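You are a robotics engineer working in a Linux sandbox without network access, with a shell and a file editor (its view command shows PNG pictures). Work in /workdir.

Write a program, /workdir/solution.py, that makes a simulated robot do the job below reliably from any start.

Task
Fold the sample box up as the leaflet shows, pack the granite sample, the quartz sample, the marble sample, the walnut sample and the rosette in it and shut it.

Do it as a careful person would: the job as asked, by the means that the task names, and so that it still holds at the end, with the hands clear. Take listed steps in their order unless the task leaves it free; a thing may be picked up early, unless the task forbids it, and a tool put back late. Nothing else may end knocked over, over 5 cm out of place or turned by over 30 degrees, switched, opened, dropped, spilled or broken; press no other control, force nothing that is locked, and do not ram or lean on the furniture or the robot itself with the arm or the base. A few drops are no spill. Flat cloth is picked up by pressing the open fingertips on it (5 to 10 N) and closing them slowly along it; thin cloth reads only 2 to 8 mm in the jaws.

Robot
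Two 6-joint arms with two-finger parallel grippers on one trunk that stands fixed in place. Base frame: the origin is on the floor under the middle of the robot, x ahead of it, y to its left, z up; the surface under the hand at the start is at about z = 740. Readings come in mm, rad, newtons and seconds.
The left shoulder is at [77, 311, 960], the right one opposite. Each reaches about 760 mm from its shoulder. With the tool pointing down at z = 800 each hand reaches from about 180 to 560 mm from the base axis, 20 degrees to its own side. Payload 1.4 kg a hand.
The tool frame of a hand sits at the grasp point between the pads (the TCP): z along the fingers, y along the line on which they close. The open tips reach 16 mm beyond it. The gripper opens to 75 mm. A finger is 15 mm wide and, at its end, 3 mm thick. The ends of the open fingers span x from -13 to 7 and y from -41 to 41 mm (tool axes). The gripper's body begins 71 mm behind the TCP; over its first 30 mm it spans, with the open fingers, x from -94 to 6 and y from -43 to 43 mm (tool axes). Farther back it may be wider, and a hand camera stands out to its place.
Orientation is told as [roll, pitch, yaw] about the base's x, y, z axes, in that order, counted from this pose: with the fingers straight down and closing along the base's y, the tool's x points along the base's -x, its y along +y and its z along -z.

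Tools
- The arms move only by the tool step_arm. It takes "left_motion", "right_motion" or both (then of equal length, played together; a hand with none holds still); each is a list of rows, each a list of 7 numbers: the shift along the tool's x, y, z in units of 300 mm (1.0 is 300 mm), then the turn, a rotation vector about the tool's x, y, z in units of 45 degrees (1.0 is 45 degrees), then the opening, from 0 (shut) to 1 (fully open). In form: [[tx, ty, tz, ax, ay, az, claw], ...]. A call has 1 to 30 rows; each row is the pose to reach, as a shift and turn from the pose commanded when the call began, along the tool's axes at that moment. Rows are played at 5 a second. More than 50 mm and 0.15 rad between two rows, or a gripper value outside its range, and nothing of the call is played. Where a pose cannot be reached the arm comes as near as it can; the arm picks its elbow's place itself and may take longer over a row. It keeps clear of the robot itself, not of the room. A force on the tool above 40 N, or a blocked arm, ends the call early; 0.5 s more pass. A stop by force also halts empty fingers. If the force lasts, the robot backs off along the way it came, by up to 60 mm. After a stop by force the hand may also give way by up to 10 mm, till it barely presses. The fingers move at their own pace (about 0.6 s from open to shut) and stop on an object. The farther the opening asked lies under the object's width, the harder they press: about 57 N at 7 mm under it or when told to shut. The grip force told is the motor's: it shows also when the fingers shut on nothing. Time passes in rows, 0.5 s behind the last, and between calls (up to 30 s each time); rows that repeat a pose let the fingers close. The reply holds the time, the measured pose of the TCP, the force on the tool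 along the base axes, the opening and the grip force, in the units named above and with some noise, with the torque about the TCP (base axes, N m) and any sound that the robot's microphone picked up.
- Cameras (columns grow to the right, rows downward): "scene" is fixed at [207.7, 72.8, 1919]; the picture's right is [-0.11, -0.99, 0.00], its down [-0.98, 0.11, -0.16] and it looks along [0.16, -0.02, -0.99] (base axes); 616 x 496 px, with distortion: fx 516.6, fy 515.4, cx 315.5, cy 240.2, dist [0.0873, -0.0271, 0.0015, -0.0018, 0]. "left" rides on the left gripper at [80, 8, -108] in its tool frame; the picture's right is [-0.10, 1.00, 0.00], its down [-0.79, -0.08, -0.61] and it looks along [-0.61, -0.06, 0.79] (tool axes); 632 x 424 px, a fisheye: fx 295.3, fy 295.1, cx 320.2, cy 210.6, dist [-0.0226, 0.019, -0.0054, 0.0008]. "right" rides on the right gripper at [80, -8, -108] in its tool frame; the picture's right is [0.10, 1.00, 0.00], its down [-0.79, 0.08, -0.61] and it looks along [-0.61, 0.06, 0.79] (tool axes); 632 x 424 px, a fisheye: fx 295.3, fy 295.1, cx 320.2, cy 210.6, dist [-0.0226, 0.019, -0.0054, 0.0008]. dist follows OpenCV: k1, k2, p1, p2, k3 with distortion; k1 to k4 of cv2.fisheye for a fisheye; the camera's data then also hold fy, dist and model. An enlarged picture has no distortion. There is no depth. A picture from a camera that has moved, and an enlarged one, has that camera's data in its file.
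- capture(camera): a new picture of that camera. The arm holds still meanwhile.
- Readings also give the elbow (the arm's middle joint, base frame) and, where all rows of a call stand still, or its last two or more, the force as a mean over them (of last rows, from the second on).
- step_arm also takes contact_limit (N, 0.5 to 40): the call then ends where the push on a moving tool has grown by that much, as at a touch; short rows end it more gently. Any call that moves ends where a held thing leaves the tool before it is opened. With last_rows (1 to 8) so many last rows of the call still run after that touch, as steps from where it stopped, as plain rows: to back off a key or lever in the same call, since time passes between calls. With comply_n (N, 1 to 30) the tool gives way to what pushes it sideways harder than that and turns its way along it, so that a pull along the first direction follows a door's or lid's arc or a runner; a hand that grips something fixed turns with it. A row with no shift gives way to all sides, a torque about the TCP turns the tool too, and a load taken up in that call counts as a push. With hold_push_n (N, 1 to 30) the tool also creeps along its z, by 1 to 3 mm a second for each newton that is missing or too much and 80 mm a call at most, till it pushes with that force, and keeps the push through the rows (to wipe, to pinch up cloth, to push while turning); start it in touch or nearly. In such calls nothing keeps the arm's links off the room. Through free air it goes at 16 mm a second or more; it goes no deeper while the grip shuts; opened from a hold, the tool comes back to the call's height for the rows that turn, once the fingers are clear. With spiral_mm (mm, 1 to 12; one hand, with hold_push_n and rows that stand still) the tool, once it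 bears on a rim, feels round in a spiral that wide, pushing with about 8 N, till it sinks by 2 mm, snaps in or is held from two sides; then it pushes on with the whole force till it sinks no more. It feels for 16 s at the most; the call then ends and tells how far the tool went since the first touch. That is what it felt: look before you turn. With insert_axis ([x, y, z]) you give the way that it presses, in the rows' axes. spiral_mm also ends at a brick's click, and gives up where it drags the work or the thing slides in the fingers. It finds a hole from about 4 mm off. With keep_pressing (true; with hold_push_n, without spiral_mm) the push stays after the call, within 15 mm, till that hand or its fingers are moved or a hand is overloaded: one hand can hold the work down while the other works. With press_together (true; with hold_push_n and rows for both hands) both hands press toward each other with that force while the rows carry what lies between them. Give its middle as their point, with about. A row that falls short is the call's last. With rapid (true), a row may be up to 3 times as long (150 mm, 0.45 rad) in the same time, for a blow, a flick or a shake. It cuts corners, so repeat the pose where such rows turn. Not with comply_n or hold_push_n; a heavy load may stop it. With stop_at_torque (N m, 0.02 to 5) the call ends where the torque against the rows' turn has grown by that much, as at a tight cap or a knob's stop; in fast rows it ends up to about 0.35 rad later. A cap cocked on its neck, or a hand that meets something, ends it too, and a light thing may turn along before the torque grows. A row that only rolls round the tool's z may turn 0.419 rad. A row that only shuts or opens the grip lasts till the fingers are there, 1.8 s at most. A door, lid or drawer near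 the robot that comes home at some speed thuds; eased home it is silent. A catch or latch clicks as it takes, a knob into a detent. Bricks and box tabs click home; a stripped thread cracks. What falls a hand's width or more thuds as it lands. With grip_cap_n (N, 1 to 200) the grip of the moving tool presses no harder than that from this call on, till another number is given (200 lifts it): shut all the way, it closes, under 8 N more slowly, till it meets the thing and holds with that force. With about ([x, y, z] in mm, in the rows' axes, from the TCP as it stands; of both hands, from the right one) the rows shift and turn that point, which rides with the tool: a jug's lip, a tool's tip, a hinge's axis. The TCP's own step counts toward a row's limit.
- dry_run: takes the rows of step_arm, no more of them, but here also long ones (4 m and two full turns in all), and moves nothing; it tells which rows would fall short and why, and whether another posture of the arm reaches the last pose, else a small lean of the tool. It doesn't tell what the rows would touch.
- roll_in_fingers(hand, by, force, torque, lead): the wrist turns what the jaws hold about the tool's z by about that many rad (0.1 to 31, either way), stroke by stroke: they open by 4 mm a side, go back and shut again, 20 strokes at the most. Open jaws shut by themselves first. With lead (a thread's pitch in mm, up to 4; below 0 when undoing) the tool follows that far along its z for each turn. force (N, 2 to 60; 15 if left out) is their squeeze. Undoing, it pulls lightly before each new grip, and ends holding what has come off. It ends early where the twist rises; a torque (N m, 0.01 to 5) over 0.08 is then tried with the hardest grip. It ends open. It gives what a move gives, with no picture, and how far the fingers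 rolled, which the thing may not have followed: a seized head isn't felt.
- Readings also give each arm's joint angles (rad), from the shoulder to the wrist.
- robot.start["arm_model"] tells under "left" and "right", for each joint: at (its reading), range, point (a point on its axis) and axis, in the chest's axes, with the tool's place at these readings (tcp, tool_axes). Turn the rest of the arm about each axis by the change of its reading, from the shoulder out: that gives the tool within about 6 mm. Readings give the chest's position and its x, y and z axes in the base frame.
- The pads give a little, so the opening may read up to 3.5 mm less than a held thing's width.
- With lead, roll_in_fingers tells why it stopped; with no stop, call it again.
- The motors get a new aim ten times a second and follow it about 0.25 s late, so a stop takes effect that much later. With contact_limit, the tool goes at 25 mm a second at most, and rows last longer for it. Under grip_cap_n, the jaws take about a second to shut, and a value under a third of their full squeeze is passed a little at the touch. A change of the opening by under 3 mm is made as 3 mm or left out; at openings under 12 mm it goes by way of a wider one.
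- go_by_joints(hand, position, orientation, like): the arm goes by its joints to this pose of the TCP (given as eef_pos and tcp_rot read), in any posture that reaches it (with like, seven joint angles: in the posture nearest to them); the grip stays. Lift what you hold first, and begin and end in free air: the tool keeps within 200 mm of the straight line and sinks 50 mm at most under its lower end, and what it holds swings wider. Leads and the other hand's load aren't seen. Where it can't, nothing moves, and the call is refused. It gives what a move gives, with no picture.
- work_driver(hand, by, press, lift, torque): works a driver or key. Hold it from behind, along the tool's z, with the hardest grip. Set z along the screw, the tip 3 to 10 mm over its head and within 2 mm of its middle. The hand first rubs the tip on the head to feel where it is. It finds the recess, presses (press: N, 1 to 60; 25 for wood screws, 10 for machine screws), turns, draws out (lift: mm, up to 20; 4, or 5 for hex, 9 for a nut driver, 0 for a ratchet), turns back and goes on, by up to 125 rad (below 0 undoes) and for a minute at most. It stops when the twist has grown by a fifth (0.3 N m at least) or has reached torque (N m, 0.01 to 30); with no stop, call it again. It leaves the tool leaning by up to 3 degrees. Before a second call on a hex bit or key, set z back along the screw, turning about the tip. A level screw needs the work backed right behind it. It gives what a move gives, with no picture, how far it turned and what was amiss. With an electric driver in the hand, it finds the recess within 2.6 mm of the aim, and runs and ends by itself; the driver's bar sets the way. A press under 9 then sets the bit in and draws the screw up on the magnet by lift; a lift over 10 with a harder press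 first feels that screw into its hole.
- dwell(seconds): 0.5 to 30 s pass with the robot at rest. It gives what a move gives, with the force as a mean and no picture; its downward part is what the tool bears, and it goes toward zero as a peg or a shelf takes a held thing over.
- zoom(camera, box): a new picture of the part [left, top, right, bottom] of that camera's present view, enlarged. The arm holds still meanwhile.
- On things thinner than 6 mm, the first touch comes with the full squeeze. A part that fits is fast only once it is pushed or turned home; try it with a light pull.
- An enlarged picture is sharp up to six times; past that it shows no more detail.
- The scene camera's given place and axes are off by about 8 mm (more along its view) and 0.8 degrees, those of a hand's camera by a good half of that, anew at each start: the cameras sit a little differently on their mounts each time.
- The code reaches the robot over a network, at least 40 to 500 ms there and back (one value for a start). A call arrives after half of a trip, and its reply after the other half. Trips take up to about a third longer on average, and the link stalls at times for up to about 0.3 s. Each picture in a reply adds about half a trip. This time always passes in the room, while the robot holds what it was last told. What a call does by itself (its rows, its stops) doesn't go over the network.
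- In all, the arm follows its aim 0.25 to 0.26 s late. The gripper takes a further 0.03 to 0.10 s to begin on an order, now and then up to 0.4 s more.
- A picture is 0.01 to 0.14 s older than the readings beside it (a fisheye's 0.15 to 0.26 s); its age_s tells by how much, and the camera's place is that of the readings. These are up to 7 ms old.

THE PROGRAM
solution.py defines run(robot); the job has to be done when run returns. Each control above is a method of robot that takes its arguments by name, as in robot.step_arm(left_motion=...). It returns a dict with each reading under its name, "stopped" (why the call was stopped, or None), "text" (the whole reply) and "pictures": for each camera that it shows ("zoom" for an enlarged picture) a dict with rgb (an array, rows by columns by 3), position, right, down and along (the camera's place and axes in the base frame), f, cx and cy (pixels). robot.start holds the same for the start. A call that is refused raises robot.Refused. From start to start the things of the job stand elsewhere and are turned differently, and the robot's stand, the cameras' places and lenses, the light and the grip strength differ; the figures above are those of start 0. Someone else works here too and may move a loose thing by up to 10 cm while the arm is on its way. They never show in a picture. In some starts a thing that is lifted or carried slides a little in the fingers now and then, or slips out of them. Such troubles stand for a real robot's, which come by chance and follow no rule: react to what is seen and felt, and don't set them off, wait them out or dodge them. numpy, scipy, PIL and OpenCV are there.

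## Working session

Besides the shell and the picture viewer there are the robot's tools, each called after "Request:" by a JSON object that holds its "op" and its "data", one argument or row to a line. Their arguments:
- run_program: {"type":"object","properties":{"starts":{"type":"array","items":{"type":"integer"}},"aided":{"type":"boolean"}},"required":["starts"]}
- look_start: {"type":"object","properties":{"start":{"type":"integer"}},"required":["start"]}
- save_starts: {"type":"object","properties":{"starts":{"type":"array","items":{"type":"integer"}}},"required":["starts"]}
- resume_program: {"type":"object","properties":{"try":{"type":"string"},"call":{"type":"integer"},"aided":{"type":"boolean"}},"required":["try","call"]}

Start 0 reads:
time_s: 0.0
left_eef_pos: [333.8, 516.5, 952.0]
left_tcp_rot: [0.016, -0.002, 0.002]
left_wrist_force: [-0.2, 0.6, 0.3]
left_wrist_torque: [0.0, -0.01, 0.02]
left_gripper_width: 75.0
left_grip_force: 0.0
left_joint angles: [-0.593, 0.429, 0.0, 1.412, 1.29, 1.581, -0.59]
left_elbow: [168.0, 373.1, 1200.0]
right_eef_pos: [253.1, -100.5, 1010.4]
right_tcp_rot: [0.005, 0.002, 0.002]
right_wrist_force: [0.6, 0.5, -0.1]
right_wrist_torque: [-0.07, 0.0, 0.01]
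right_gripper_width: 75.0
right_grip_force: 0.1
right_joint angles: [0.696, 0.148, 0.0, 1.545, 1.447, 1.566, 0.695]
right_elbow: [104.8, -262.0, 1221.0]
chest position: [0.0, -0.0, 960.0]
chest axes: [[1.0, 0.0004, 0.0], [-0.0004, 1.0, 0.0], [0.0, 0.0, 1.0]]
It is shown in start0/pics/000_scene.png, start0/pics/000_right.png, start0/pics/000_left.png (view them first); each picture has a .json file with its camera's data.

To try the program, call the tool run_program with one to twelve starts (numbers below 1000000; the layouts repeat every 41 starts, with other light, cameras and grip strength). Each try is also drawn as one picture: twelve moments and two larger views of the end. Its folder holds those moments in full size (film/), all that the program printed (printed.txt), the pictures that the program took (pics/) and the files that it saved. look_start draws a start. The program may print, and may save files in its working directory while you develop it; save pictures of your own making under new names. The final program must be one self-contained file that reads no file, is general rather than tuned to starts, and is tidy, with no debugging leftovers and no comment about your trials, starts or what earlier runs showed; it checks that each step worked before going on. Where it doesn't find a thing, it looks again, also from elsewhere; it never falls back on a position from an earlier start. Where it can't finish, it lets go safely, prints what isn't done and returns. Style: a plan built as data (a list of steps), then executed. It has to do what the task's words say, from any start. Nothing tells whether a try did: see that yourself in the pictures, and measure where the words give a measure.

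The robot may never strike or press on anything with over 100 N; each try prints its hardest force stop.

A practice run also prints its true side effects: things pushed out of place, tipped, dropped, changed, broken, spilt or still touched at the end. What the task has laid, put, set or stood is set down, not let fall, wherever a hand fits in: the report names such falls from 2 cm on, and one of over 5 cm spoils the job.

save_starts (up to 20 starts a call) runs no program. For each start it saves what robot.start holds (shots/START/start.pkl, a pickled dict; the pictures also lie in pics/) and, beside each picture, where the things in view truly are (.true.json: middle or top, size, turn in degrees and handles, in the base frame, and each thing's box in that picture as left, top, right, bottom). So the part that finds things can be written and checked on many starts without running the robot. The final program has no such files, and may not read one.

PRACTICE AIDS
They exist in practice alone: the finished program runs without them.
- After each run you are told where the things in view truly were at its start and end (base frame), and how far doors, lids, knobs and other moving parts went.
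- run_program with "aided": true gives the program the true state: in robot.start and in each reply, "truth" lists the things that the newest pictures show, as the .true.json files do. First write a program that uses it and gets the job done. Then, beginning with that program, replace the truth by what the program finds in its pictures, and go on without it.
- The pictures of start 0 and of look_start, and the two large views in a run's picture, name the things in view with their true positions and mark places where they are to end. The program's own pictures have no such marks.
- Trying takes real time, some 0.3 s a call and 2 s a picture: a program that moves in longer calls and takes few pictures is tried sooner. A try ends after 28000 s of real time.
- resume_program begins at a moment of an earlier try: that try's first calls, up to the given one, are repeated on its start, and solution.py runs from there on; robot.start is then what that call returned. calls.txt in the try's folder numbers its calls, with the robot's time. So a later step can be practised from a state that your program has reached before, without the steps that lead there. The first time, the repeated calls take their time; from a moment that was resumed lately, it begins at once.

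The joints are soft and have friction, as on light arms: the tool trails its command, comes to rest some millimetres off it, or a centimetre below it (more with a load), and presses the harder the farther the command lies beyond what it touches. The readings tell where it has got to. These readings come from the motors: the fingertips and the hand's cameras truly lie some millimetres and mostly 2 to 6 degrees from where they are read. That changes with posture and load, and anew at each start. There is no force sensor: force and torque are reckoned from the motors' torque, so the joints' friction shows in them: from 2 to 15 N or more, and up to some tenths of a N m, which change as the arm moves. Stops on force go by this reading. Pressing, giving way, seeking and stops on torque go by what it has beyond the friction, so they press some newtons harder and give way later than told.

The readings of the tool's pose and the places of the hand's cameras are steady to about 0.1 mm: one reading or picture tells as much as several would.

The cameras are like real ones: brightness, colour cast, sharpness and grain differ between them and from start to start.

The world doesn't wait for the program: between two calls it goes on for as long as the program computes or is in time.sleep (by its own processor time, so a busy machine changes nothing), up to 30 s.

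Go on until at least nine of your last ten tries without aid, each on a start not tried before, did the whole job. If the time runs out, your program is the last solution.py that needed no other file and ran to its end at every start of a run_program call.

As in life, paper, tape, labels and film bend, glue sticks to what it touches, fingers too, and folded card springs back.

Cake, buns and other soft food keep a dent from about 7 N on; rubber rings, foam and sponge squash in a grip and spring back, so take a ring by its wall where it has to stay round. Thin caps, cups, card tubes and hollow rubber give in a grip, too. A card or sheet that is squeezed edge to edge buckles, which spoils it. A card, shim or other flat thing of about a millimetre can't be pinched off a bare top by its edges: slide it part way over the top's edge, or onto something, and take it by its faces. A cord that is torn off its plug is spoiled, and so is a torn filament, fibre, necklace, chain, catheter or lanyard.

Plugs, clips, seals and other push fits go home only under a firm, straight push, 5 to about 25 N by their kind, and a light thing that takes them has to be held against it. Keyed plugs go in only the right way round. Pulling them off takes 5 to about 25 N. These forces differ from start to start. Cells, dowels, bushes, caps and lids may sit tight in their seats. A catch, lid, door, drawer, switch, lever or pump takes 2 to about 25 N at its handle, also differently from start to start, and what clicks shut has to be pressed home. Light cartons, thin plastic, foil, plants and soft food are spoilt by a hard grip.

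```bash
cd /workdir; ls -laR . | head -50; cat start0/pics/*.json; nproc; free -g; python3 -V; pip list 2>/dev/null
```

```text
.:
total 16
drwxr-xr-x  4 agent agent 4096 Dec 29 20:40 .
drwxr-xr-x 22 root  root  4096 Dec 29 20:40 ..
drwxr-xr-x  2 agent agent 4096 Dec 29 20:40 pics
drwxr-xr-x  3 agent agent 4096 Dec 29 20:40 start0

./pics:
total 8
drwxr-xr-x 2 agent agent 4096 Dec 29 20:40 .
drwxr-xr-x 4 agent agent 4096 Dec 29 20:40 ..

./start0:
total 12
drwxr-xr-x 3 agent agent 4096 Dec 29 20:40 .
drwxr-xr-x 4 agent agent 4096 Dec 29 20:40 ..
drwxr-xr-x 2 agent agent 4096 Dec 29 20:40 pics

./start0/pics:
total 1196
drwxr-xr-x 2 agent agent   4096 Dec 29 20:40 .
drwxr-xr-x 3 agent agent   4096 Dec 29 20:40 ..
-rw-r--r-- 1 agent agent    270 Jan  1  1970 000_left.json
-rw-r--r-- 1 agent agent 373881 Jan  1  1970 000_left.png
-rw-r--r-- 1 agent agent    273 Jan  1  1970 000_right.json
-rw-r--r-- 1 agent agent 346866 Jan  1  1970 000_right.png
-rw-r--r-- 1 agent agent    273 Jan  1  1970 000_scene.json
-rw-r--r-- 1 agent agent 477891 Jan  1  1970 000_scene.png
{"position": [253.7, 522.8, 1060.0], "right": [0.0958, 0.9953, 0.0148], "down": [0.7855, -0.0848, 0.613], "along": [0.6113, -0.0471, -0.79], "f": 295.3, "cx": 320.2, "cy": 210.6, "fy": 295.1, "dist": [-0.0226, 0.019, -0.0054, 0.0008], "model": "fisheye", "age_s": 0.242}{"position": [173.4, -108.1, 1118.5], "right": [-0.0985, 0.9951, 0.0048], "down": [0.7883, 0.0752, 0.6107], "along": [0.6074, 0.0639, -0.7919], "f": 295.3, "cx": 320.2, "cy": 210.6, "fy": 295.1, "dist": [-0.0226, 0.019, -0.0054, 0.0008], "model": "fisheye", "age_s": 0.212}{"position": [207.7, 72.8, 1919.0], "right": [-0.1083, -0.9941, 0.0], "down": [-0.981, 0.1068, -0.162], "along": [0.1611, -0.0175, -0.9868], "f": 516.6, "cx": 315.5, "cy": 240.2, "fy":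 515.4, "dist": [0.0873, -0.0271, 0.0015, -0.0018, 0], "model": "radial", "age_s": 0.121}2
               total        used        free      shared  buff/cache   available
Mem:               3           0           3           0           0           3
Swap:              0           0           0
Python 3.13.15
```

View /workdir/start0/pics/000_scene.png

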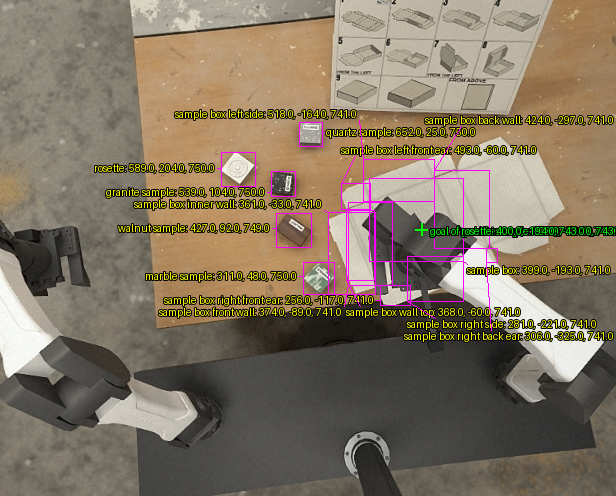

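View /workdir/start0/pics/000_right.png

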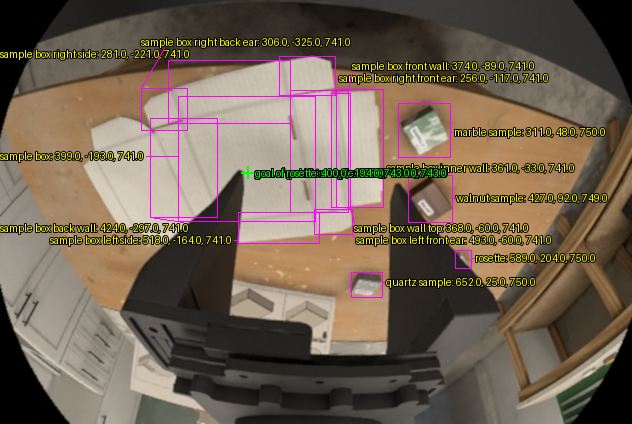

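View /workdir/start0/pics/000_left.png

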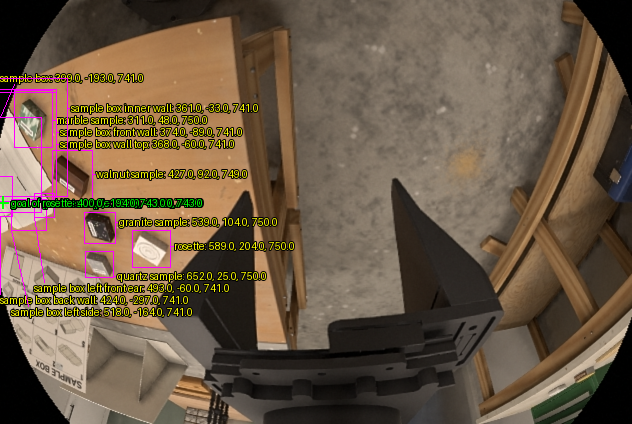

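Request:
{"op": "save_starts", "data": {
  "starts": [0,1,2,3,4,5,6,7,8,9,10,11,12,13,14,15,16,17,18,19]
}}

```text
shots/0: start.pkl, pics/000_scene.true.json, pics/000_right.true.json, pics/000_left.true.json
shots/1: start.pkl, pics/000_scene.true.json, pics/000_right.true.json, pics/000_left.true.json
shots/2: start.pkl, pics/000_scene.true.json, pics/000_right.true.json, pics/000_left.true.json
shots/3: start.pkl, pics/000_scene.true.json, pics/000_right.true.json, pics/000_left.true.json
shots/4: start.pkl, pics/000_scene.true.json, pics/000_right.true.json, pics/000_left.true.json
shots/5: start.pkl, pics/000_scene.true.json, pics/000_right.true.json, pics/000_left.true.json
shots/6: start.pkl, pics/000_scene.true.json, pics/000_right.true.json, pics/000_left.true.json
shots/7: start.pkl, pics/000_scene.true.json, pics/000_right.true.json, pics/000_left.true.json
shots/8: start.pkl, pics/000_scene.true.json, pics/000_right.true.json, pics/000_left.true.json
shots/9: start.pkl, pics/000_scene.true.json, pics/000_right.true.json, pics/000_left.true.json
shots/10: start.pkl, pics/000_scene.true.json, pics/000_right.true.json, pics/000_left.true.json
shots/11: start.pkl, pics/000_scene.true.json, pics/000_right.true.json, pics/000_left.true.json
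shots/12: start.pkl, pics/000_scene.true.json, pics/000_right.true.json, pics/000_left.true.json
shots/13: start.pkl, pics/000_scene.true.json, pics/000_right.true.json, pics/000_left.true.json
shots/14: start.pkl, pics/000_scene.true.json, pics/000_right.true.json, pics/000_left.true.json
shots/15: start.pkl, pics/000_scene.true.json, pics/000_right.true.json, pics/000_left.true.json
shots/16: start.pkl, pics/000_scene.true.json, pics/000_right.true.json, pics/000_left.true.json
shots/17: start.pkl, pics/000_scene.true.json, pics/000_right.true.json, pics/000_left.true.json
shots/18: start.pkl, pics/000_scene.true.json, pics/000_right.true.json, pics/000_left.true.json
shots/19: start.pkl, pics/000_scene.true.json, pics/000_right.true.json, pics/000_left.true.json
```

```bash
cd /workdir; ls -R shots/0; python3 -c "
import json
for t in json.load(open('shots/0/pics/000_scene.true.json')) if isinstance(json.load(open('shots/0/pics/000_scene.true.json')),list) else [json.load(open('shots/0/pics/000_scene.true.json'))]: print(t)
"; python3 -c "
import pickle
d=pickle.load(open('shots/0/start.pkl','rb'))
for k,v in d.items():
    if k=='pictures':
        for c,p in v.items(): print(c,{a:(b if a!='rgb' else b.shape) for a,b in p.items()})
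    else: print(k,repr(v))
"
```

```text
shots/0:
pics
start.pkl

shots/0/pics:
000_left.json
000_left.png
000_left.true.json
000_right.json
000_right.png
000_right.true.json
000_scene.json
000_scene.png
000_scene.true.json
{'time_s': 0.0, 'things': [{'name': 'sample box', 'centre': [399.0, -193.0, 741.0], 'size': [193.0, 163.0, 3.0], 'yaw': -167.0, 'tilt': 0, 'foot_top_z': [740.0, 743.0], 'box': [369, 178, 463, 261]}, {'name': 'granite sample', 'centre': [539.0, 104.0, 750.0], 'size': [50.0, 50.0, 20.0], 'yaw': -14.0, 'tilt': 0, 'foot_top_z': [740.0, 760.0], 'box': [271, 171, 295, 196]}, {'name': 'sample box inside', 'top': [400.0, -194.0, 743.0], 'size': [166.0, 126.0], 'yaw': -167.0}, {'name': 'quartz sample', 'centre': [652.0, 25.0, 750.0], 'size': [50.0, 50.0, 20.0], 'yaw': 80.0, 'tilt': 0, 'foot_top_z': [740.0, 760.0], 'box': [299, 122, 322, 146]}, {'name': 'marble sample', 'centre': [311.0, 48.0, 750.0], 'size': [50.0, 50.0, 20.0], 'yaw': 41.0, 'tilt': 0, 'foot_top_z': [740.0, 760.0], 'box': [303, 262, 334, 294]}, {'name': 'walnut sample', 'centre': [427.0, 92.0, 749.0], 'size': [70.0, 45.0, 19.0], 'yaw': 48.0, 'tilt': 0, 'foot_top_z': [740.0, 759.0], 'box': [276, 213, 311, 247]}, {'name': 'rosette', 'centre': [589.0, 204.0, 750.0], 'size': [56.0, 56.0, 20.0], 'yaw': -133.0, 'tilt': 0, 'foot_top_z': [740.0, 759.0], 'box': [221, 152, 255, 186]}, {'name': 'sample box right front ear', 'centre': [256.0, -117.0, 741.0], 'handles': [[255.0, -94.0, 741.0]], 'moves': 'turns', 'axis': [0.97, 0.23, 0.0], 'pivot': [262.0, -145.0, 741.0], 'now': -0.0, 'shut_open': [90.0, 0.0], 'box': [380, 285, 410, 305]}, {'name': 'sample box wall top', 'centre': [368.0, -60.0, 741.0], 'moves': 'turns', 'axis': [0.97, 0.23, 0.0], 'pivot': [369.0, -64.0, 741.0], 'now': -0.0, 'shut_open': [90.0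, 0.0], 'box': [346, 210, 374, 280]}, {'name': 'sample box front wall', 'centre': [374.0, -89.0, 741.0], 'moves': 'turns', 'axis': [0.97, 0.23, 0.0], 'pivot': [380.0, -113.0, 741.0], 'now': -0.0, 'shut_open': [90.0, 0.0], 'box': [348, 202, 392, 285]}, {'name': 'sample box right side', 'centre': [281.0, -221.0, 741.0], 'moves': 'turns', 'axis': [-0.23, 0.97, 0.0], 'pivot': [306.0, -215.0, 741.0], 'now': 0.0, 'shut_open': [90.0, 0.0], 'box': [407, 256, 463, 301]}, {'name': 'sample box inner wall', 'centre': [361.0, -33.0, 741.0], 'handles': [[357.0, -16.0, 741.0]], 'moves': 'turns', 'axis': [0.97, 0.23, 0.0], 'pivot': [367.0, -57.0, 741.0], 'now': -0.0, 'shut_open': [90.0, 0.0], 'box': [328, 212, 375, 294]}, {'name': 'sample box right back ear', 'centre': [306.0, -325.0, 741.0], 'handles': [[315.0, -345.0, 741.0]], 'moves': 'turns', 'axis': [-0.97, -0.23, 0.0], 'pivot': [298.0, -298.0, 741.0], 'now': 0.0, 'shut_open': [90.0, 0.0], 'box': [486, 248, 497, 262]}, {'name': 'sample box left front ear', 'centre': [493.0, -60.0, 741.0], 'handles': [[478.0, -40.0, 741.0]], 'moves': 'turns', 'axis': [0.97, 0.23, 0.0], 'pivot': [501.0, -88.0, 741.0], 'now': -0.0, 'shut_open': [90.0, 0.0], 'box': [341, 183, 370, 209]}, {'name': 'sample box back wall', 'centre': [424.0, -297.0, 741.0], 'moves': 'turns', 'axis': [-0.97, -0.23, 0.0], 'pivot': [418.0, -272.0, 741.0], 'now': -0.0, 'shut_open': [90.0, 0.0], 'box': [434, 170, 489, 248]}, {'name': 'sample box left side', 'centre': [518.0, -164.0, 741.0], 'moves': 'turns', 'axis': [0.23, -0.97, 0.0], 'pivot': [493.0, -170.0, 741.0], 'now': 0.0, 'shut_open': [90.0, 0.0], 'box': [363, 159, 434, 201]}]}
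stopped None
text 'time_s: 0.0\nleft_eef_pos: [333.8, 516.5, 952.0]\nleft_tcp_rot: [0.016, -0.002, 0.002]\nleft_wrist_force: [-0.2, 0.6, 0.3]\nleft_wrist_torque: [0.0, -0.01, 0.02]\nleft_gripper_width: 75.0\nleft_grip_force: 0.0\nleft_joint angles: [-0.593, 0.429, 0.0, 1.412, 1.29, 1.581, -0.59]\nleft_elbow: [168.0, 373.1, 1200.0]\nright_eef_pos: [253.1, -100.5, 1010.4]\nright_tcp_rot: [0.005, 0.002, 0.002]\nright_wrist_force: [0.6, 0.5, -0.1]\nright_wrist_torque: [-0.07, 0.0, 0.01]\nright_gripper_width: 75.0\nright_grip_force: 0.1\nright_joint angles: [0.696, 0.148, 0.0, 1.545, 1.447, 1.566, 0.695]\nright_elbow: [104.8, -262.0, 1221.0]\nchest position: [0.0, -0.0, 960.0]\nchest axes: [[1.0, 0.0004, 0.0], [-0.0004, 1.0, 0.0], [0.0, 0.0, 1.0]]'
time_s 0.0
left_eef_pos [333.8, 516.5, 952.0]
left_tcp_rot [0.016, -0.002, 0.002]
left_wrist_force [-0.2, 0.6, 0.3]
left_wrist_torque [0.0, -0.01, 0.02]
left_gripper_width 75.0
left_grip_force 0.0
left_joint angles [-0.593, 0.429, 0.0, 1.412, 1.29, 1.581, -0.59]
left_elbow [168.0, 373.1, 1200.0]
right_eef_pos [253.1, -100.5, 1010.4]
right_tcp_rot [0.005, 0.002, 0.002]
right_wrist_force [0.6, 0.5, -0.1]
right_wrist_torque [-0.07, 0.0, 0.01]
right_gripper_width 75.0
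right_grip_force 0.1
right_joint angles [0.696, 0.148, 0.0, 1.545, 1.447, 1.566, 0.695]
right_elbow [104.8, -262.0, 1221.0]
chest position [0.0, -0.0, 960.0]
chest axes [[1.0, 0.0004, 0.0], [-0.0004, 1.0, 0.0], [0.0, 0.0, 1.0]]
scene {'position': array([ 207.7,   72.8, 1919. ]), 'right': array([-0.1083, -0.9941,  0.    ]), 'down': array([-0.981 ,  0.1068, -0.162 ]), 'along': array([ 0.1611, -0.0175, -0.9868]), 'f': 516.6, 'cx': 315.5, 'cy': 240.2, 'fy': 515.4, 'dist': array([ 0.0873, -0.0271,  0.0015, -0.0018,  0.    ]), 'model': 'radial', 'age_s': 0.121, 'rgb': (496, 616, 3)}
right {'position': array([ 173.4, -108.1, 1118.5]), 'right': array([-0.0985,  0.9951,  0.0048]), 'down': array([0.7883, 0.0752, 0.6107]), 'along': array([ 0.6074,  0.0639, -0.7919]), 'f': 295.3, 'cx': 320.2, 'cy': 210.6, 'fy': 295.1, 'dist': array([-0.0226,  0.019 , -0.0054,  0.0008]), 'model': 'fisheye', 'age_s': 0.212, 'rgb': (424, 632, 3)}
left {'position': array([ 253.7,  522.8, 1060. ]), 'right': array([0.0958, 0.9953, 0.0148]), 'down': array([ 0.7855, -0.0848,  0.613 ]), 'along': array([ 0.6113, -0.0471, -0.79  ]), 'f': 295.3, 'cx': 320.2, 'cy': 210.6, 'fy': 295.1, 'dist': array([-0.0226,  0.019 , -0.0054,  0.0008]), 'model': 'fisheye', 'age_s': 0.242, 'rgb': (424, 632, 3)}
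arm_model {'left': {'at': [-0.59289, 0.43022, 0.0, 1.41127, 1.2898, 1.58197, -0.59079], 'range': [[-2.58309, 3.01942], [-1.53589, 2.05949], [0.0, 0.0], [0.03491, 3.05433], [-1.53589, 1.53589], [0.03491, 3.10669], [-2.05949, 2.05949]], 'point': [[60.0, 300.0, -40.9], [76.6, 311.2, 0.0], [76.6, 311.2, 0.0], [167.9, 372.7, 239.9], [377.0, 513.5, 232.3], [410.4, 536.1, 158.7], [377.7, 514.5, 123.0]], 'axis': [[0.0, 0.0, -1.0], [-0.5587, 0.8293, 0.0], [0.0, 0.0, 0.0], [-0.5587, 0.8293, 0.0], [-0.5587, 0.8293, 0.0], [0.8293, 0.5587, 0.0103], [-0.0023, -0.015, 0.9999]], 'slides': [False, False, False, False, False, False, False], 'tcp': [334.0, 516.4, -8.1], 'tool_axes': [[-1.0, -0.0022, -0.0023], [-0.0022, 0.9999, 0.015], [0.0023, 0.015, -0.9999]]}, 'right': {'at': [0.69691, 0.14853, 0.0, 1.54514, 1.44653, 1.56521, 0.69534], 'range': [[-2.58309, 3.01942], [-1.53589, 2.05949], [0.0, 0.0], [0.03491, 3.05433], [-1.53589, 1.53589], [0.03491, 3.10669], [-2.05949, 2.05949]], 'point': [[60.0, -300.0, -40.9], [75.3, -287.1, 0.0], [75.3, -287.1, 0.0], [105.3, -262.1, 261.1], [297.4, -101.3, 290.6], [327.8, -75.9, 216.7], [297.4, -101.1, 181.3]], 'axis': [[0.0, 0.0, 1.0], [-0.6418, 0.7668, 0.0], [0.0, 0.0, 0.0], [-0.6418, 0.7668, 0.0], [-0.6418, 0.7668, 0.0], [-0.7668, -0.6418, -0.0014], [-0.0025, 0.0051, -1.0]], 'slides': [False, False, False, False, False, False, False], 'tcp': [253.0, -100.5, 50.4], 'tool_axes': [[-1.0, -0.0016, 0.0025], [-0.0016, 1.0, 0.0051], [-0.0025, 0.0051, -1.0]]}}
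```

Request:
{"op": "save_starts", "data": {
  "starts": [20,21,22,23,24,25,26,27,28,29,30,31,32,33,34,35,36,37,38,39]
}}

```text
shots/20: start.pkl, pics/000_scene.true.json, pics/000_right.true.json, pics/000_left.true.json
shots/21: start.pkl, pics/000_scene.true.json, pics/000_right.true.json, pics/000_left.true.json
shots/22: start.pkl, pics/000_scene.true.json, pics/000_right.true.json, pics/000_left.true.json
shots/23: start.pkl, pics/000_scene.true.json, pics/000_right.true.json, pics/000_left.true.json
shots/24: start.pkl, pics/000_scene.true.json, pics/000_right.true.json, pics/000_left.true.json
shots/25: start.pkl, pics/000_scene.true.json, pics/000_right.true.json, pics/000_left.true.json
shots/26: start.pkl, pics/000_scene.true.json, pics/000_right.true.json, pics/000_left.true.json
shots/27: start.pkl, pics/000_scene.true.json, pics/000_right.true.json, pics/000_left.true.json
shots/28: start.pkl, pics/000_scene.true.json, pics/000_right.true.json, pics/000_left.true.json
shots/29: start.pkl, pics/000_scene.true.json, pics/000_right.true.json, pics/000_left.true.json
shots/30: start.pkl, pics/000_scene.true.json, pics/000_right.true.json, pics/000_left.true.json
shots/31: start.pkl, pics/000_scene.true.json, pics/000_right.true.json, pics/000_left.true.json
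shots/32: start.pkl, pics/000_scene.true.json, pics/000_right.true.json, pics/000_left.true.json
shots/33: start.pkl, pics/000_scene.true.json, pics/000_right.true.json, pics/000_left.true.json
shots/34: start.pkl, pics/000_scene.true.json, pics/000_right.true.json, pics/000_left.true.json
shots/35: start.pkl, pics/000_scene.true.json, pics/000_right.true.json, pics/000_left.true.json
shots/36: start.pkl, pics/000_scene.true.json, pics/000_right.true.json, pics/000_left.true.json
shots/37: start.pkl, pics/000_scene.true.json, pics/000_right.true.json, pics/000_left.true.json
shots/38: start.pkl, pics/000_scene.true.json, pics/000_right.true.json, pics/000_left.true.json
shots/39: start.pkl, pics/000_scene.true.json, pics/000_right.true.json, pics/000_left.true.json
```

Request:
{"op": "save_starts", "data": {
  "starts": [40]
}}

```text
shots/40: start.pkl, pics/000_scene.true.json, pics/000_right.true.json, pics/000_left.true.json
```

```bash
cd /workdir; mkdir -p tmp; cat > montage.py <<'EOF'
import pickle, numpy as np, cv2, sys
from PIL import Image
def mont(ims, cols):
    h=max(i.shape[0] for i in ims); w=max(i.shape[1] for i in ims)
    rows=(len(ims)+cols-1)//cols
    o=np.zeros((rows*h,cols*w,3),np.uint8)
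    for k,i in enumerate(ims):
        r,c=divmod(k,cols); o[r*h:r*h+i.shape[0],c*w:c*w+i.shape[1]]=i
    return o
if __name__=='__main__':
    for g in range(0,41,9):
        ims=[]
        for s in range(g,min(g+9,41)):
            d=pickle.load(open(f'shots/{s}/start.pkl','rb'))
            im=d['pictures']['scene']['rgb'].copy()
            cv2.putText(im,str(s),(5,25),0,0.9,(255,0,0),2)
            ims.append(im)
        Image.fromarray(mont(ims,3)).save(f'tmp/m{g}.png')
EOF
python3 montage.py; python3 - <<'EOF'
import json,pickle
for s in range(41):
    T={}
    for c in ['scene','left','right']:
        for t in json.load(open(f'/workdir/shots/{s}/pics/000_{c}.true.json'))['things']: T[t['name']]=t
    d=pickle.load(open(f'/workdir/shots/{s}/start.pkl','rb'))
    b=T.get('sample box',{})
    print(s,b.get('centre'),b.get('size'),b.get('yaw'),T.get('sample box inside',{}).get('size'),[ (n,t['centre'][:2],t['size']) for n,t in T.items() if not n.startswith('sample box')])
EOF
```

```text
0 [399.0, -193.0, 741.0] [193.0, 163.0, 3.0] -167.0 [166.0, 126.0] [('granite sample', [539.0, 104.0], [50.0, 50.0, 20.0]), ('quartz sample', [652.0, 25.0], [50.0, 50.0, 20.0]), ('marble sample', [311.0, 48.0], [50.0, 50.0, 20.0]), ('walnut sample', [427.0, 92.0], [70.0, 45.0, 19.0]), ('rosette', [589.0, 204.0], [56.0, 56.0, 20.0])]
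1 [479.0, -241.0, 741.0] [193.0, 163.0, 3.0] 166.0 [166.0, 126.0] [('granite sample', [481.0, 31.0], [50.0, 50.0, 20.0]), ('quartz sample', [320.0, 148.0], [50.0, 50.0, 20.0]), ('marble sample', [589.0, 171.0], [50.0, 50.0, 20.0]), ('walnut sample', [569.0, 89.0], [70.0, 45.0, 19.0]), ('rosette', [418.0, 136.0], [56.0, 56.0, 20.0])]
2 [510.0, -197.0, 741.0] [193.0, 163.0, 3.0] 176.0 [166.0, 126.0] [('granite sample', [393.0, 96.0], [50.0, 50.0, 20.0]), ('quartz sample', [525.0, 65.0], [50.0, 50.0, 20.0]), ('marble sample', [514.0, 279.0], [50.0, 50.0, 20.0]), ('walnut sample', [402.0, 227.0], [70.0, 45.0, 19.0]), ('rosette', [464.0, 150.0], [56.0, 56.0, 20.0])]
3 [317.0, -68.0, 741.0] [193.0, 163.0, 3.0] 171.0 [166.0, 126.0] [('granite sample', [216.0, 153.0], [50.0, 50.0, 20.0]), ('quartz sample', [343.0, 202.0], [50.0, 50.0, 20.0]), ('marble sample', [447.0, 250.0], [50.0, 50.0, 20.0]), ('walnut sample', [296.0, 288.0], [70.0, 45.0, 19.0]), ('rosette', [565.0, 312.0], [56.0, 56.0, 20.0])]
4 [408.0, -228.0, 741.0] [193.0, 163.0, 3.0] -147.0 [166.0, 126.0] [('granite sample', [256.0, 56.0], [50.0, 50.0, 20.0]), ('quartz sample', [356.0, 45.0], [50.0, 50.0, 20.0]), ('marble sample', [527.0, 26.0], [50.0, 50.0, 20.0]), ('walnut sample', [458.0, 123.0], [70.0, 45.0, 19.0]), ('rosette', [636.0, 149.0], [56.0, 56.0, 20.0])]
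5 [390.0, -84.0, 741.0] [193.0, 163.0, 3.0] -159.0 [166.0, 126.0] [('granite sample', [388.0, 289.0], [50.0, 50.0, 20.0]), ('quartz sample', [313.0, 206.0], [50.0, 50.0, 20.0]), ('marble sample', [395.0, 395.0], [50.0, 50.0, 20.0]), ('walnut sample', [420.0, 172.0], [70.0, 45.0, 19.0]), ('rosette', [540.0, 123.0], [56.0, 56.0, 20.0])]
6 [432.0, -182.0, 741.0] [193.0, 163.0, 3.0] 155.0 [166.0, 126.0] [('granite sample', [696.0, 92.0], [50.0, 50.0, 20.0]), ('quartz sample', [636.0, -21.0], [50.0, 50.0, 20.0]), ('marble sample', [330.0, 72.0], [50.0, 50.0, 20.0]), ('walnut sample', [394.0, 158.0], [70.0, 45.0, 19.0]), ('rosette', [513.0, 120.0], [56.0, 56.0, 20.0])]
7 [407.0, -121.0, 741.0] [193.0, 163.0, 3.0] 157.0 [166.0, 126.0] [('granite sample', [675.0, 168.0], [50.0, 50.0, 20.0]), ('quartz sample', [394.0, 331.0], [50.0, 50.0, 20.0]), ('marble sample', [491.0, 172.0], [50.0, 50.0, 20.0]), ('walnut sample', [356.0, 180.0], [70.0, 45.0, 19.0]), ('rosette', [589.0, 259.0], [56.0, 56.0, 20.0])]
8 [458.0, -267.0, 741.0] [193.0, 163.0, 3.0] 34.0 [166.0, 126.0] [('granite sample', [680.0, 74.0], [50.0, 50.0, 20.0]), ('quartz sample', [584.0, 332.0], [50.0, 50.0, 20.0]), ('marble sample', [521.0, 247.0], [50.0, 50.0, 20.0]), ('walnut sample', [548.0, 152.0], [70.0, 45.0, 19.0]), ('rosette', [664.0, 215.0], [56.0, 56.0, 20.0])]
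9 [357.0, -31.0, 741.0] [193.0, 163.0, 3.0] -155.0 [166.0, 126.0] [('granite sample', [262.0, 183.0], [50.0, 50.0, 20.0]), ('quartz sample', [399.0, 219.0], [50.0, 50.0, 20.0]), ('marble sample', [347.0, 367.0], [50.0, 50.0, 20.0]), ('walnut sample', [439.0, 335.0], [70.0, 45.0, 19.0]), ('rosette', [549.0, 338.0], [56.0, 56.0, 20.0])]
10 [458.0, -196.0, 741.0] [193.0, 163.0, 3.0] -171.0 [166.0, 126.0] [('granite sample', [448.0, 100.0], [50.0, 50.0, 20.0]), ('quartz sample', [544.0, 121.0], [50.0, 50.0, 20.0]), ('marble sample', [716.0, 65.0], [50.0, 50.0, 20.0]), ('walnut sample', [404.0, 193.0], [70.0, 45.0, 19.0]), ('rosette', [623.0, 212.0], [56.0, 56.0, 20.0])]
11 [461.0, -12.0, 741.0] [193.0, 163.0, 3.0] -154.0 [166.0, 126.0] [('granite sample', [390.0, 219.0], [50.0, 50.0, 20.0]), ('quartz sample', [424.0, 382.0], [50.0, 50.0, 20.0]), ('marble sample', [672.0, 187.0], [50.0, 50.0, 20.0]), ('walnut sample', [504.0, 261.0], [70.0, 45.0, 19.0]), ('rosette', [628.0, 321.0], [56.0, 56.0, 20.0])]
12 [370.0, -249.0, 741.0] [193.0, 163.0, 3.0] 164.0 [166.0, 126.0] [('granite sample', [266.0, 6.0], [50.0, 50.0, 20.0]), ('quartz sample', [569.0, 26.0], [50.0, 50.0, 20.0]), ('marble sample', [482.0, 54.0], [50.0, 50.0, 20.0]), ('walnut sample', [337.0, 224.0], [70.0, 45.0, 19.0]), ('rosette', [469.0, 168.0], [56.0, 56.0, 20.0])]
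13 [484.0, -233.0, 741.0] [193.0, 163.0, 3.0] 170.0 [166.0, 126.0] [('granite sample', [312.0, 162.0], [50.0, 50.0, 20.0]), ('quartz sample', [566.0, 75.0], [50.0, 50.0, 20.0]), ('marble sample', [448.0, 254.0], [50.0, 50.0, 20.0]), ('walnut sample', [415.0, 69.0], [70.0, 45.0, 19.0]), ('rosette', [669.0, 82.0], [56.0, 56.0, 20.0])]
14 [462.0, -242.0, 741.0] [193.0, 163.0, 3.0] -165.0 [166.0, 126.0] [('granite sample', [484.0, 175.0], [50.0, 50.0, 20.0]), ('quartz sample', [669.0, 110.0], [50.0, 50.0, 20.0]), ('marble sample', [427.0, 59.0], [50.0, 50.0, 20.0]), ('walnut sample', [355.0, 182.0], [70.0, 45.0, 19.0]), ('rosette', [574.0, 154.0], [56.0, 56.0, 20.0])]
15 [429.0, -228.0, 741.0] [193.0, 163.0, 3.0] -169.0 [166.0, 126.0] [('granite sample', [458.0, 93.0], [50.0, 50.0, 20.0]), ('quartz sample', [350.0, 123.0], [50.0, 50.0, 20.0]), ('marble sample', [255.0, 24.0], [50.0, 50.0, 20.0]), ('walnut sample', [245.0, -66.0], [70.0, 45.0, 19.0]), ('rosette', [364.0, 26.0], [56.0, 56.0, 20.0])]
16 [364.0, -126.0, 741.0] [193.0, 163.0, 3.0] 155.0 [166.0, 126.0] [('granite sample', [389.0, 233.0], [50.0, 50.0, 20.0]), ('quartz sample', [323.0, 143.0], [50.0, 50.0, 20.0]), ('marble sample', [588.0, 98.0], [50.0, 50.0, 20.0]), ('walnut sample', [539.0, 207.0], [70.0, 45.0, 19.0]), ('rosette', [559.0, 359.0], [56.0, 56.0, 20.0])]
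17 [512.0, -198.0, 741.0] [193.0, 163.0, 3.0] 165.0 [166.0, 126.0] [('granite sample', [662.0, 128.0], [50.0, 50.0, 20.0]), ('quartz sample', [392.0, 66.0], [50.0, 50.0, 20.0]), ('marble sample', [531.0, 42.0], [50.0, 50.0, 20.0]), ('walnut sample', [472.0, 189.0], [70.0, 45.0, 19.0]), ('rosette', [561.0, 147.0], [56.0, 56.0, 20.0])]
18 [499.0, -53.0, 742.0] [193.0, 163.0, 3.0] 179.0 [166.0, 126.0] [('granite sample', [313.0, 83.0], [50.0, 50.0, 20.0]), ('quartz sample', [679.0, 190.0], [50.0, 50.0, 20.0]), ('marble sample', [462.0, 176.0], [50.0, 50.0, 20.0]), ('walnut sample', [347.0, 201.0], [70.0, 45.0, 19.0]), ('rosette', [499.0, 283.0], [56.0, 56.0, 20.0])]
19 [347.0, -330.0, 741.0] [193.0, 163.0, 3.0] 153.0 [166.0, 126.0] [('granite sample', [423.0, 189.0], [50.0, 50.0, 20.0]), ('quartz sample', [366.0, -33.0], [50.0, 50.0, 20.0]), ('marble sample', [363.0, 86.0], [50.0, 50.0, 20.0]), ('walnut sample', [243.0, 105.0], [70.0, 45.0, 19.0]), ('rosette', [211.0, -1.0], [56.0, 56.0, 20.0])]
20 [286.0, -107.0, 741.0] [193.0, 163.0, 3.0] 172.0 [166.0, 126.0] [('granite sample', [475.0, 129.0], [50.0, 50.0, 20.0]), ('quartz sample', [295.0, 166.0], [50.0, 50.0, 20.0]), ('marble sample', [356.0, 245.0], [50.0, 50.0, 20.0]), ('walnut sample', [204.0, 168.0], [70.0, 45.0, 19.0]), ('rosette', [237.0, 291.0], [56.0, 56.0, 20.0])]
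21 [507.0, -126.0, 741.0] [193.0, 163.0, 3.0] 174.0 [166.0, 126.0] [('granite sample', [416.0, 259.0], [50.0, 50.0, 20.0]), ('quartz sample', [549.0, 312.0], [50.0, 50.0, 20.0]), ('marble sample', [624.0, 165.0], [50.0, 50.0, 20.0]), ('walnut sample', [313.0, 197.0], [70.0, 45.0, 19.0]), ('rosette', [413.0, 140.0], [56.0, 56.0, 20.0])]
22 [447.0, -230.0, 741.0] [193.0, 163.0, 3.0] 170.0 [166.0, 126.0] [('granite sample', [326.0, -39.0], [50.0, 50.0, 20.0]), ('quartz sample', [385.0, 37.0], [50.0, 50.0, 20.0]), ('marble sample', [582.0, 33.0], [50.0, 50.0, 20.0]), ('walnut sample', [504.0, 60.0], [70.0, 45.0, 19.0]), ('rosette', [423.0, 146.0], [56.0, 56.0, 20.0])]
23 [466.0, -281.0, 741.0] [193.0, 163.0, 3.0] 180.0 [166.0, 126.0] [('granite sample', [635.0, 12.0], [50.0, 50.0, 20.0]), ('quartz sample', [478.0, -5.0], [50.0, 50.0, 20.0]), ('marble sample', [382.0, 30.0], [50.0, 50.0, 20.0]), ('walnut sample', [277.0, 94.0], [70.0, 45.0, 19.0]), ('rosette', [475.0, 207.0], [56.0, 56.0, 20.0])]
24 [391.0, -143.0, 741.0] [193.0, 163.0, 3.0] 163.0 [166.0, 126.0] [('granite sample', [554.0, 65.0], [50.0, 50.0, 20.0]), ('quartz sample', [483.0, 294.0], [50.0, 50.0, 20.0]), ('marble sample', [459.0, 147.0], [50.0, 50.0, 20.0]), ('walnut sample', [589.0, 206.0], [70.0, 45.0, 19.0]), ('rosette', [260.0, 77.0], [56.0, 56.0, 20.0])]
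25 [511.0, -135.0, 741.0] [193.0, 163.0, 3.0] 159.0 [166.0, 126.0] [('granite sample', [610.0, 139.0], [50.0, 50.0, 20.0]), ('quartz sample', [341.0, 273.0], [50.0, 50.0, 20.0]), ('marble sample', [404.0, 142.0], [50.0, 50.0, 20.0]), ('walnut sample', [508.0, 195.0], [70.0, 45.0, 19.0]), ('rosette', [626.0, 302.0], [56.0, 56.0, 20.0])]
26 [293.0, 23.0, 741.0] [193.0, 163.0, 3.0] 171.0 [166.0, 126.0] [('granite sample', [268.0, 344.0], [50.0, 50.0, 20.0]), ('quartz sample', [435.0, 282.0], [50.0, 50.0, 20.0]), ('marble sample', [286.0, 257.0], [50.0, 50.0, 20.0]), ('walnut sample', [375.0, 373.0], [70.0, 45.0, 19.0]), ('rosette', [577.0, 145.0], [56.0, 56.0, 20.0])]
27 [441.0, -173.0, 741.0] [193.0, 163.0, 3.0] -172.0 [166.0, 126.0] [('granite sample', [355.0, 115.0], [50.0, 50.0, 20.0]), ('quartz sample', [456.0, 159.0], [50.0, 50.0, 20.0]), ('marble sample', [493.0, 317.0], [50.0, 50.0, 20.0]), ('walnut sample', [619.0, 23.0], [70.0, 45.0, 19.0]), ('rosette', [671.0, 133.0], [56.0, 56.0, 20.0])]
28 [414.0, -168.0, 741.0] [193.0, 163.0, 3.0] -169.0 [166.0, 126.0] [('granite sample', [258.0, 75.0], [50.0, 50.0, 20.0]), ('quartz sample', [482.0, 96.0], [50.0, 50.0, 20.0]), ('marble sample', [575.0, 130.0], [50.0, 50.0, 20.0]), ('walnut sample', [356.0, 185.0], [70.0, 45.0, 19.0]), ('rosette', [478.0, 190.0], [56.0, 56.0, 20.0])]
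29 [287.0, -222.0, 741.0] [193.0, 163.0, 3.0] 155.0 [166.0, 126.0] [('granite sample', [250.0, 13.0], [50.0, 50.0, 20.0]), ('quartz sample', [523.0, 91.0], [50.0, 50.0, 20.0]), ('marble sample', [426.0, 39.0], [50.0, 50.0, 20.0]), ('walnut sample', [503.0, 197.0], [70.0, 45.0, 19.0]), ('rosette', [286.0, 99.0], [56.0, 56.0, 20.0])]
30 [451.0, -232.0, 741.0] [193.0, 163.0, 3.0] -174.0 [166.0, 126.0] [('granite sample', [531.0, 184.0], [50.0, 50.0, 20.0]), ('quartz sample', [592.0, 104.0], [50.0, 50.0, 20.0]), ('marble sample', [353.0, 85.0], [50.0, 50.0, 20.0]), ('walnut sample', [309.0, 189.0], [70.0, 45.0, 19.0]), ('rosette', [469.0, 77.0], [56.0, 56.0, 20.0])]
31 [432.0, -218.0, 741.0] [193.0, 163.0, 3.0] 176.0 [166.0, 126.0] [('granite sample', [319.0, 12.0], [50.0, 50.0, 20.0]), ('quartz sample', [605.0, 35.0], [50.0, 50.0, 20.0]), ('marble sample', [492.0, 132.0], [50.0, 50.0, 20.0]), ('walnut sample', [489.0, 36.0], [70.0, 45.0, 19.0]), ('rosette', [328.0, 203.0], [56.0, 56.0, 20.0])]
32 [471.0, -106.0, 741.0] [193.0, 163.0, 3.0] -175.0 [166.0, 126.0] [('granite sample', [292.0, 125.0], [50.0, 50.0, 20.0]), ('quartz sample', [527.0, 145.0], [50.0, 50.0, 20.0]), ('marble sample', [615.0, 224.0], [50.0, 50.0, 20.0]), ('walnut sample', [423.0, 176.0], [70.0, 45.0, 19.0]), ('rosette', [412.0, 330.0], [56.0, 56.0, 20.0])]
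33 [523.0, 12.0, 741.0] [193.0, 163.0, 3.0] 146.0 [166.0, 126.0] [('granite sample', [451.0, 273.0], [50.0, 50.0, 20.0]), ('quartz sample', [438.0, 355.0], [50.0, 50.0, 20.0]), ('marble sample', [726.0, 218.0], [50.0, 50.0, 20.0]), ('walnut sample', [565.0, 286.0], [70.0, 45.0, 19.0]), ('rosette', [603.0, 382.0], [56.0, 56.0, 20.0])]
34 [402.0, -234.0, 741.0] [193.0, 163.0, 3.0] -158.0 [166.0, 126.0] [('granite sample', [349.0, 103.0], [50.0, 50.0, 20.0]), ('quartz sample', [461.0, 175.0], [50.0, 50.0, 20.0]), ('marble sample', [459.0, 69.0], [50.0, 50.0, 20.0]), ('walnut sample', [365.0, 202.0], [70.0, 45.0, 19.0]), ('rosette', [581.0, 183.0], [56.0, 56.0, 20.0])]
35 [461.0, -154.0, 741.0] [193.0, 163.0, 3.0] -154.0 [166.0, 126.0] [('granite sample', [454.0, 117.0], [50.0, 50.0, 20.0]), ('quartz sample', [684.0, 137.0], [50.0, 50.0, 20.0]), ('marble sample', [566.0, 125.0], [50.0, 50.0, 20.0]), ('walnut sample', [584.0, 305.0], [70.0, 45.0, 19.0]), ('rosette', [482.0, 259.0], [56.0, 56.0, 20.0])]
36 [445.0, -253.0, 741.0] [193.0, 163.0, 3.0] 174.0 [166.0, 126.0] [('granite sample', [451.0, 88.0], [50.0, 50.0, 20.0]), ('quartz sample', [506.0, 185.0], [50.0, 50.0, 20.0]), ('marble sample', [586.0, 80.0], [50.0, 50.0, 20.0]), ('walnut sample', [282.0, 198.0], [70.0, 45.0, 19.0]), ('rosette', [568.0, -20.0], [56.0, 56.0, 20.0])]
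37 [414.0, -230.0, 741.0] [193.0, 163.0, 3.0] 151.0 [166.0, 126.0] [('granite sample', [429.0, 104.0], [50.0, 50.0, 20.0]), ('quartz sample', [412.0, 208.0], [50.0, 50.0, 20.0]), ('marble sample', [349.0, 44.0], [50.0, 50.0, 20.0]), ('walnut sample', [309.0, 172.0], [70.0, 45.0, 19.0]), ('rosette', [562.0, 110.0], [56.0, 56.0, 20.0])]
38 [499.0, -128.0, 741.0] [193.0, 163.0, 3.0] 170.0 [166.0, 126.0] [('granite sample', [527.0, 274.0], [50.0, 50.0, 20.0]), ('quartz sample', [629.0, 127.0], [50.0, 50.0, 20.0]), ('marble sample', [526.0, 96.0], [50.0, 50.0, 20.0]), ('walnut sample', [409.0, 179.0], [70.0, 45.0, 19.0]), ('rosette', [388.0, 62.0], [56.0, 56.0, 20.0])]
39 [420.0, -113.0, 741.0] [193.0, 163.0, 3.0] -165.0 [166.0, 126.0] [('granite sample', [377.0, 186.0], [50.0, 50.0, 20.0]), ('quartz sample', [477.0, 130.0], [50.0, 50.0, 20.0]), ('marble sample', [259.0, 308.0], [50.0, 50.0, 20.0]), ('walnut sample', [607.0, 226.0], [70.0, 45.0, 19.0]), ('rosette', [506.0, 245.0], [56.0, 56.0, 20.0])]
40 [369.0, -94.0, 741.0] [193.0, 163.0, 3.0] -171.0 [166.0, 126.0] [('granite sample', [456.0, 154.0], [50.0, 50.0, 20.0]), ('quartz sample', [267.0, 123.0], [50.0, 50.0, 20.0]), ('marble sample', [453.0, 281.0], [50.0, 50.0, 20.0]), ('walnut sample', [373.0, 166.0], [70.0, 45.0, 19.0]), ('rosette', [285.0, 276.0], [56.0, 56.0, 20.0])]
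```

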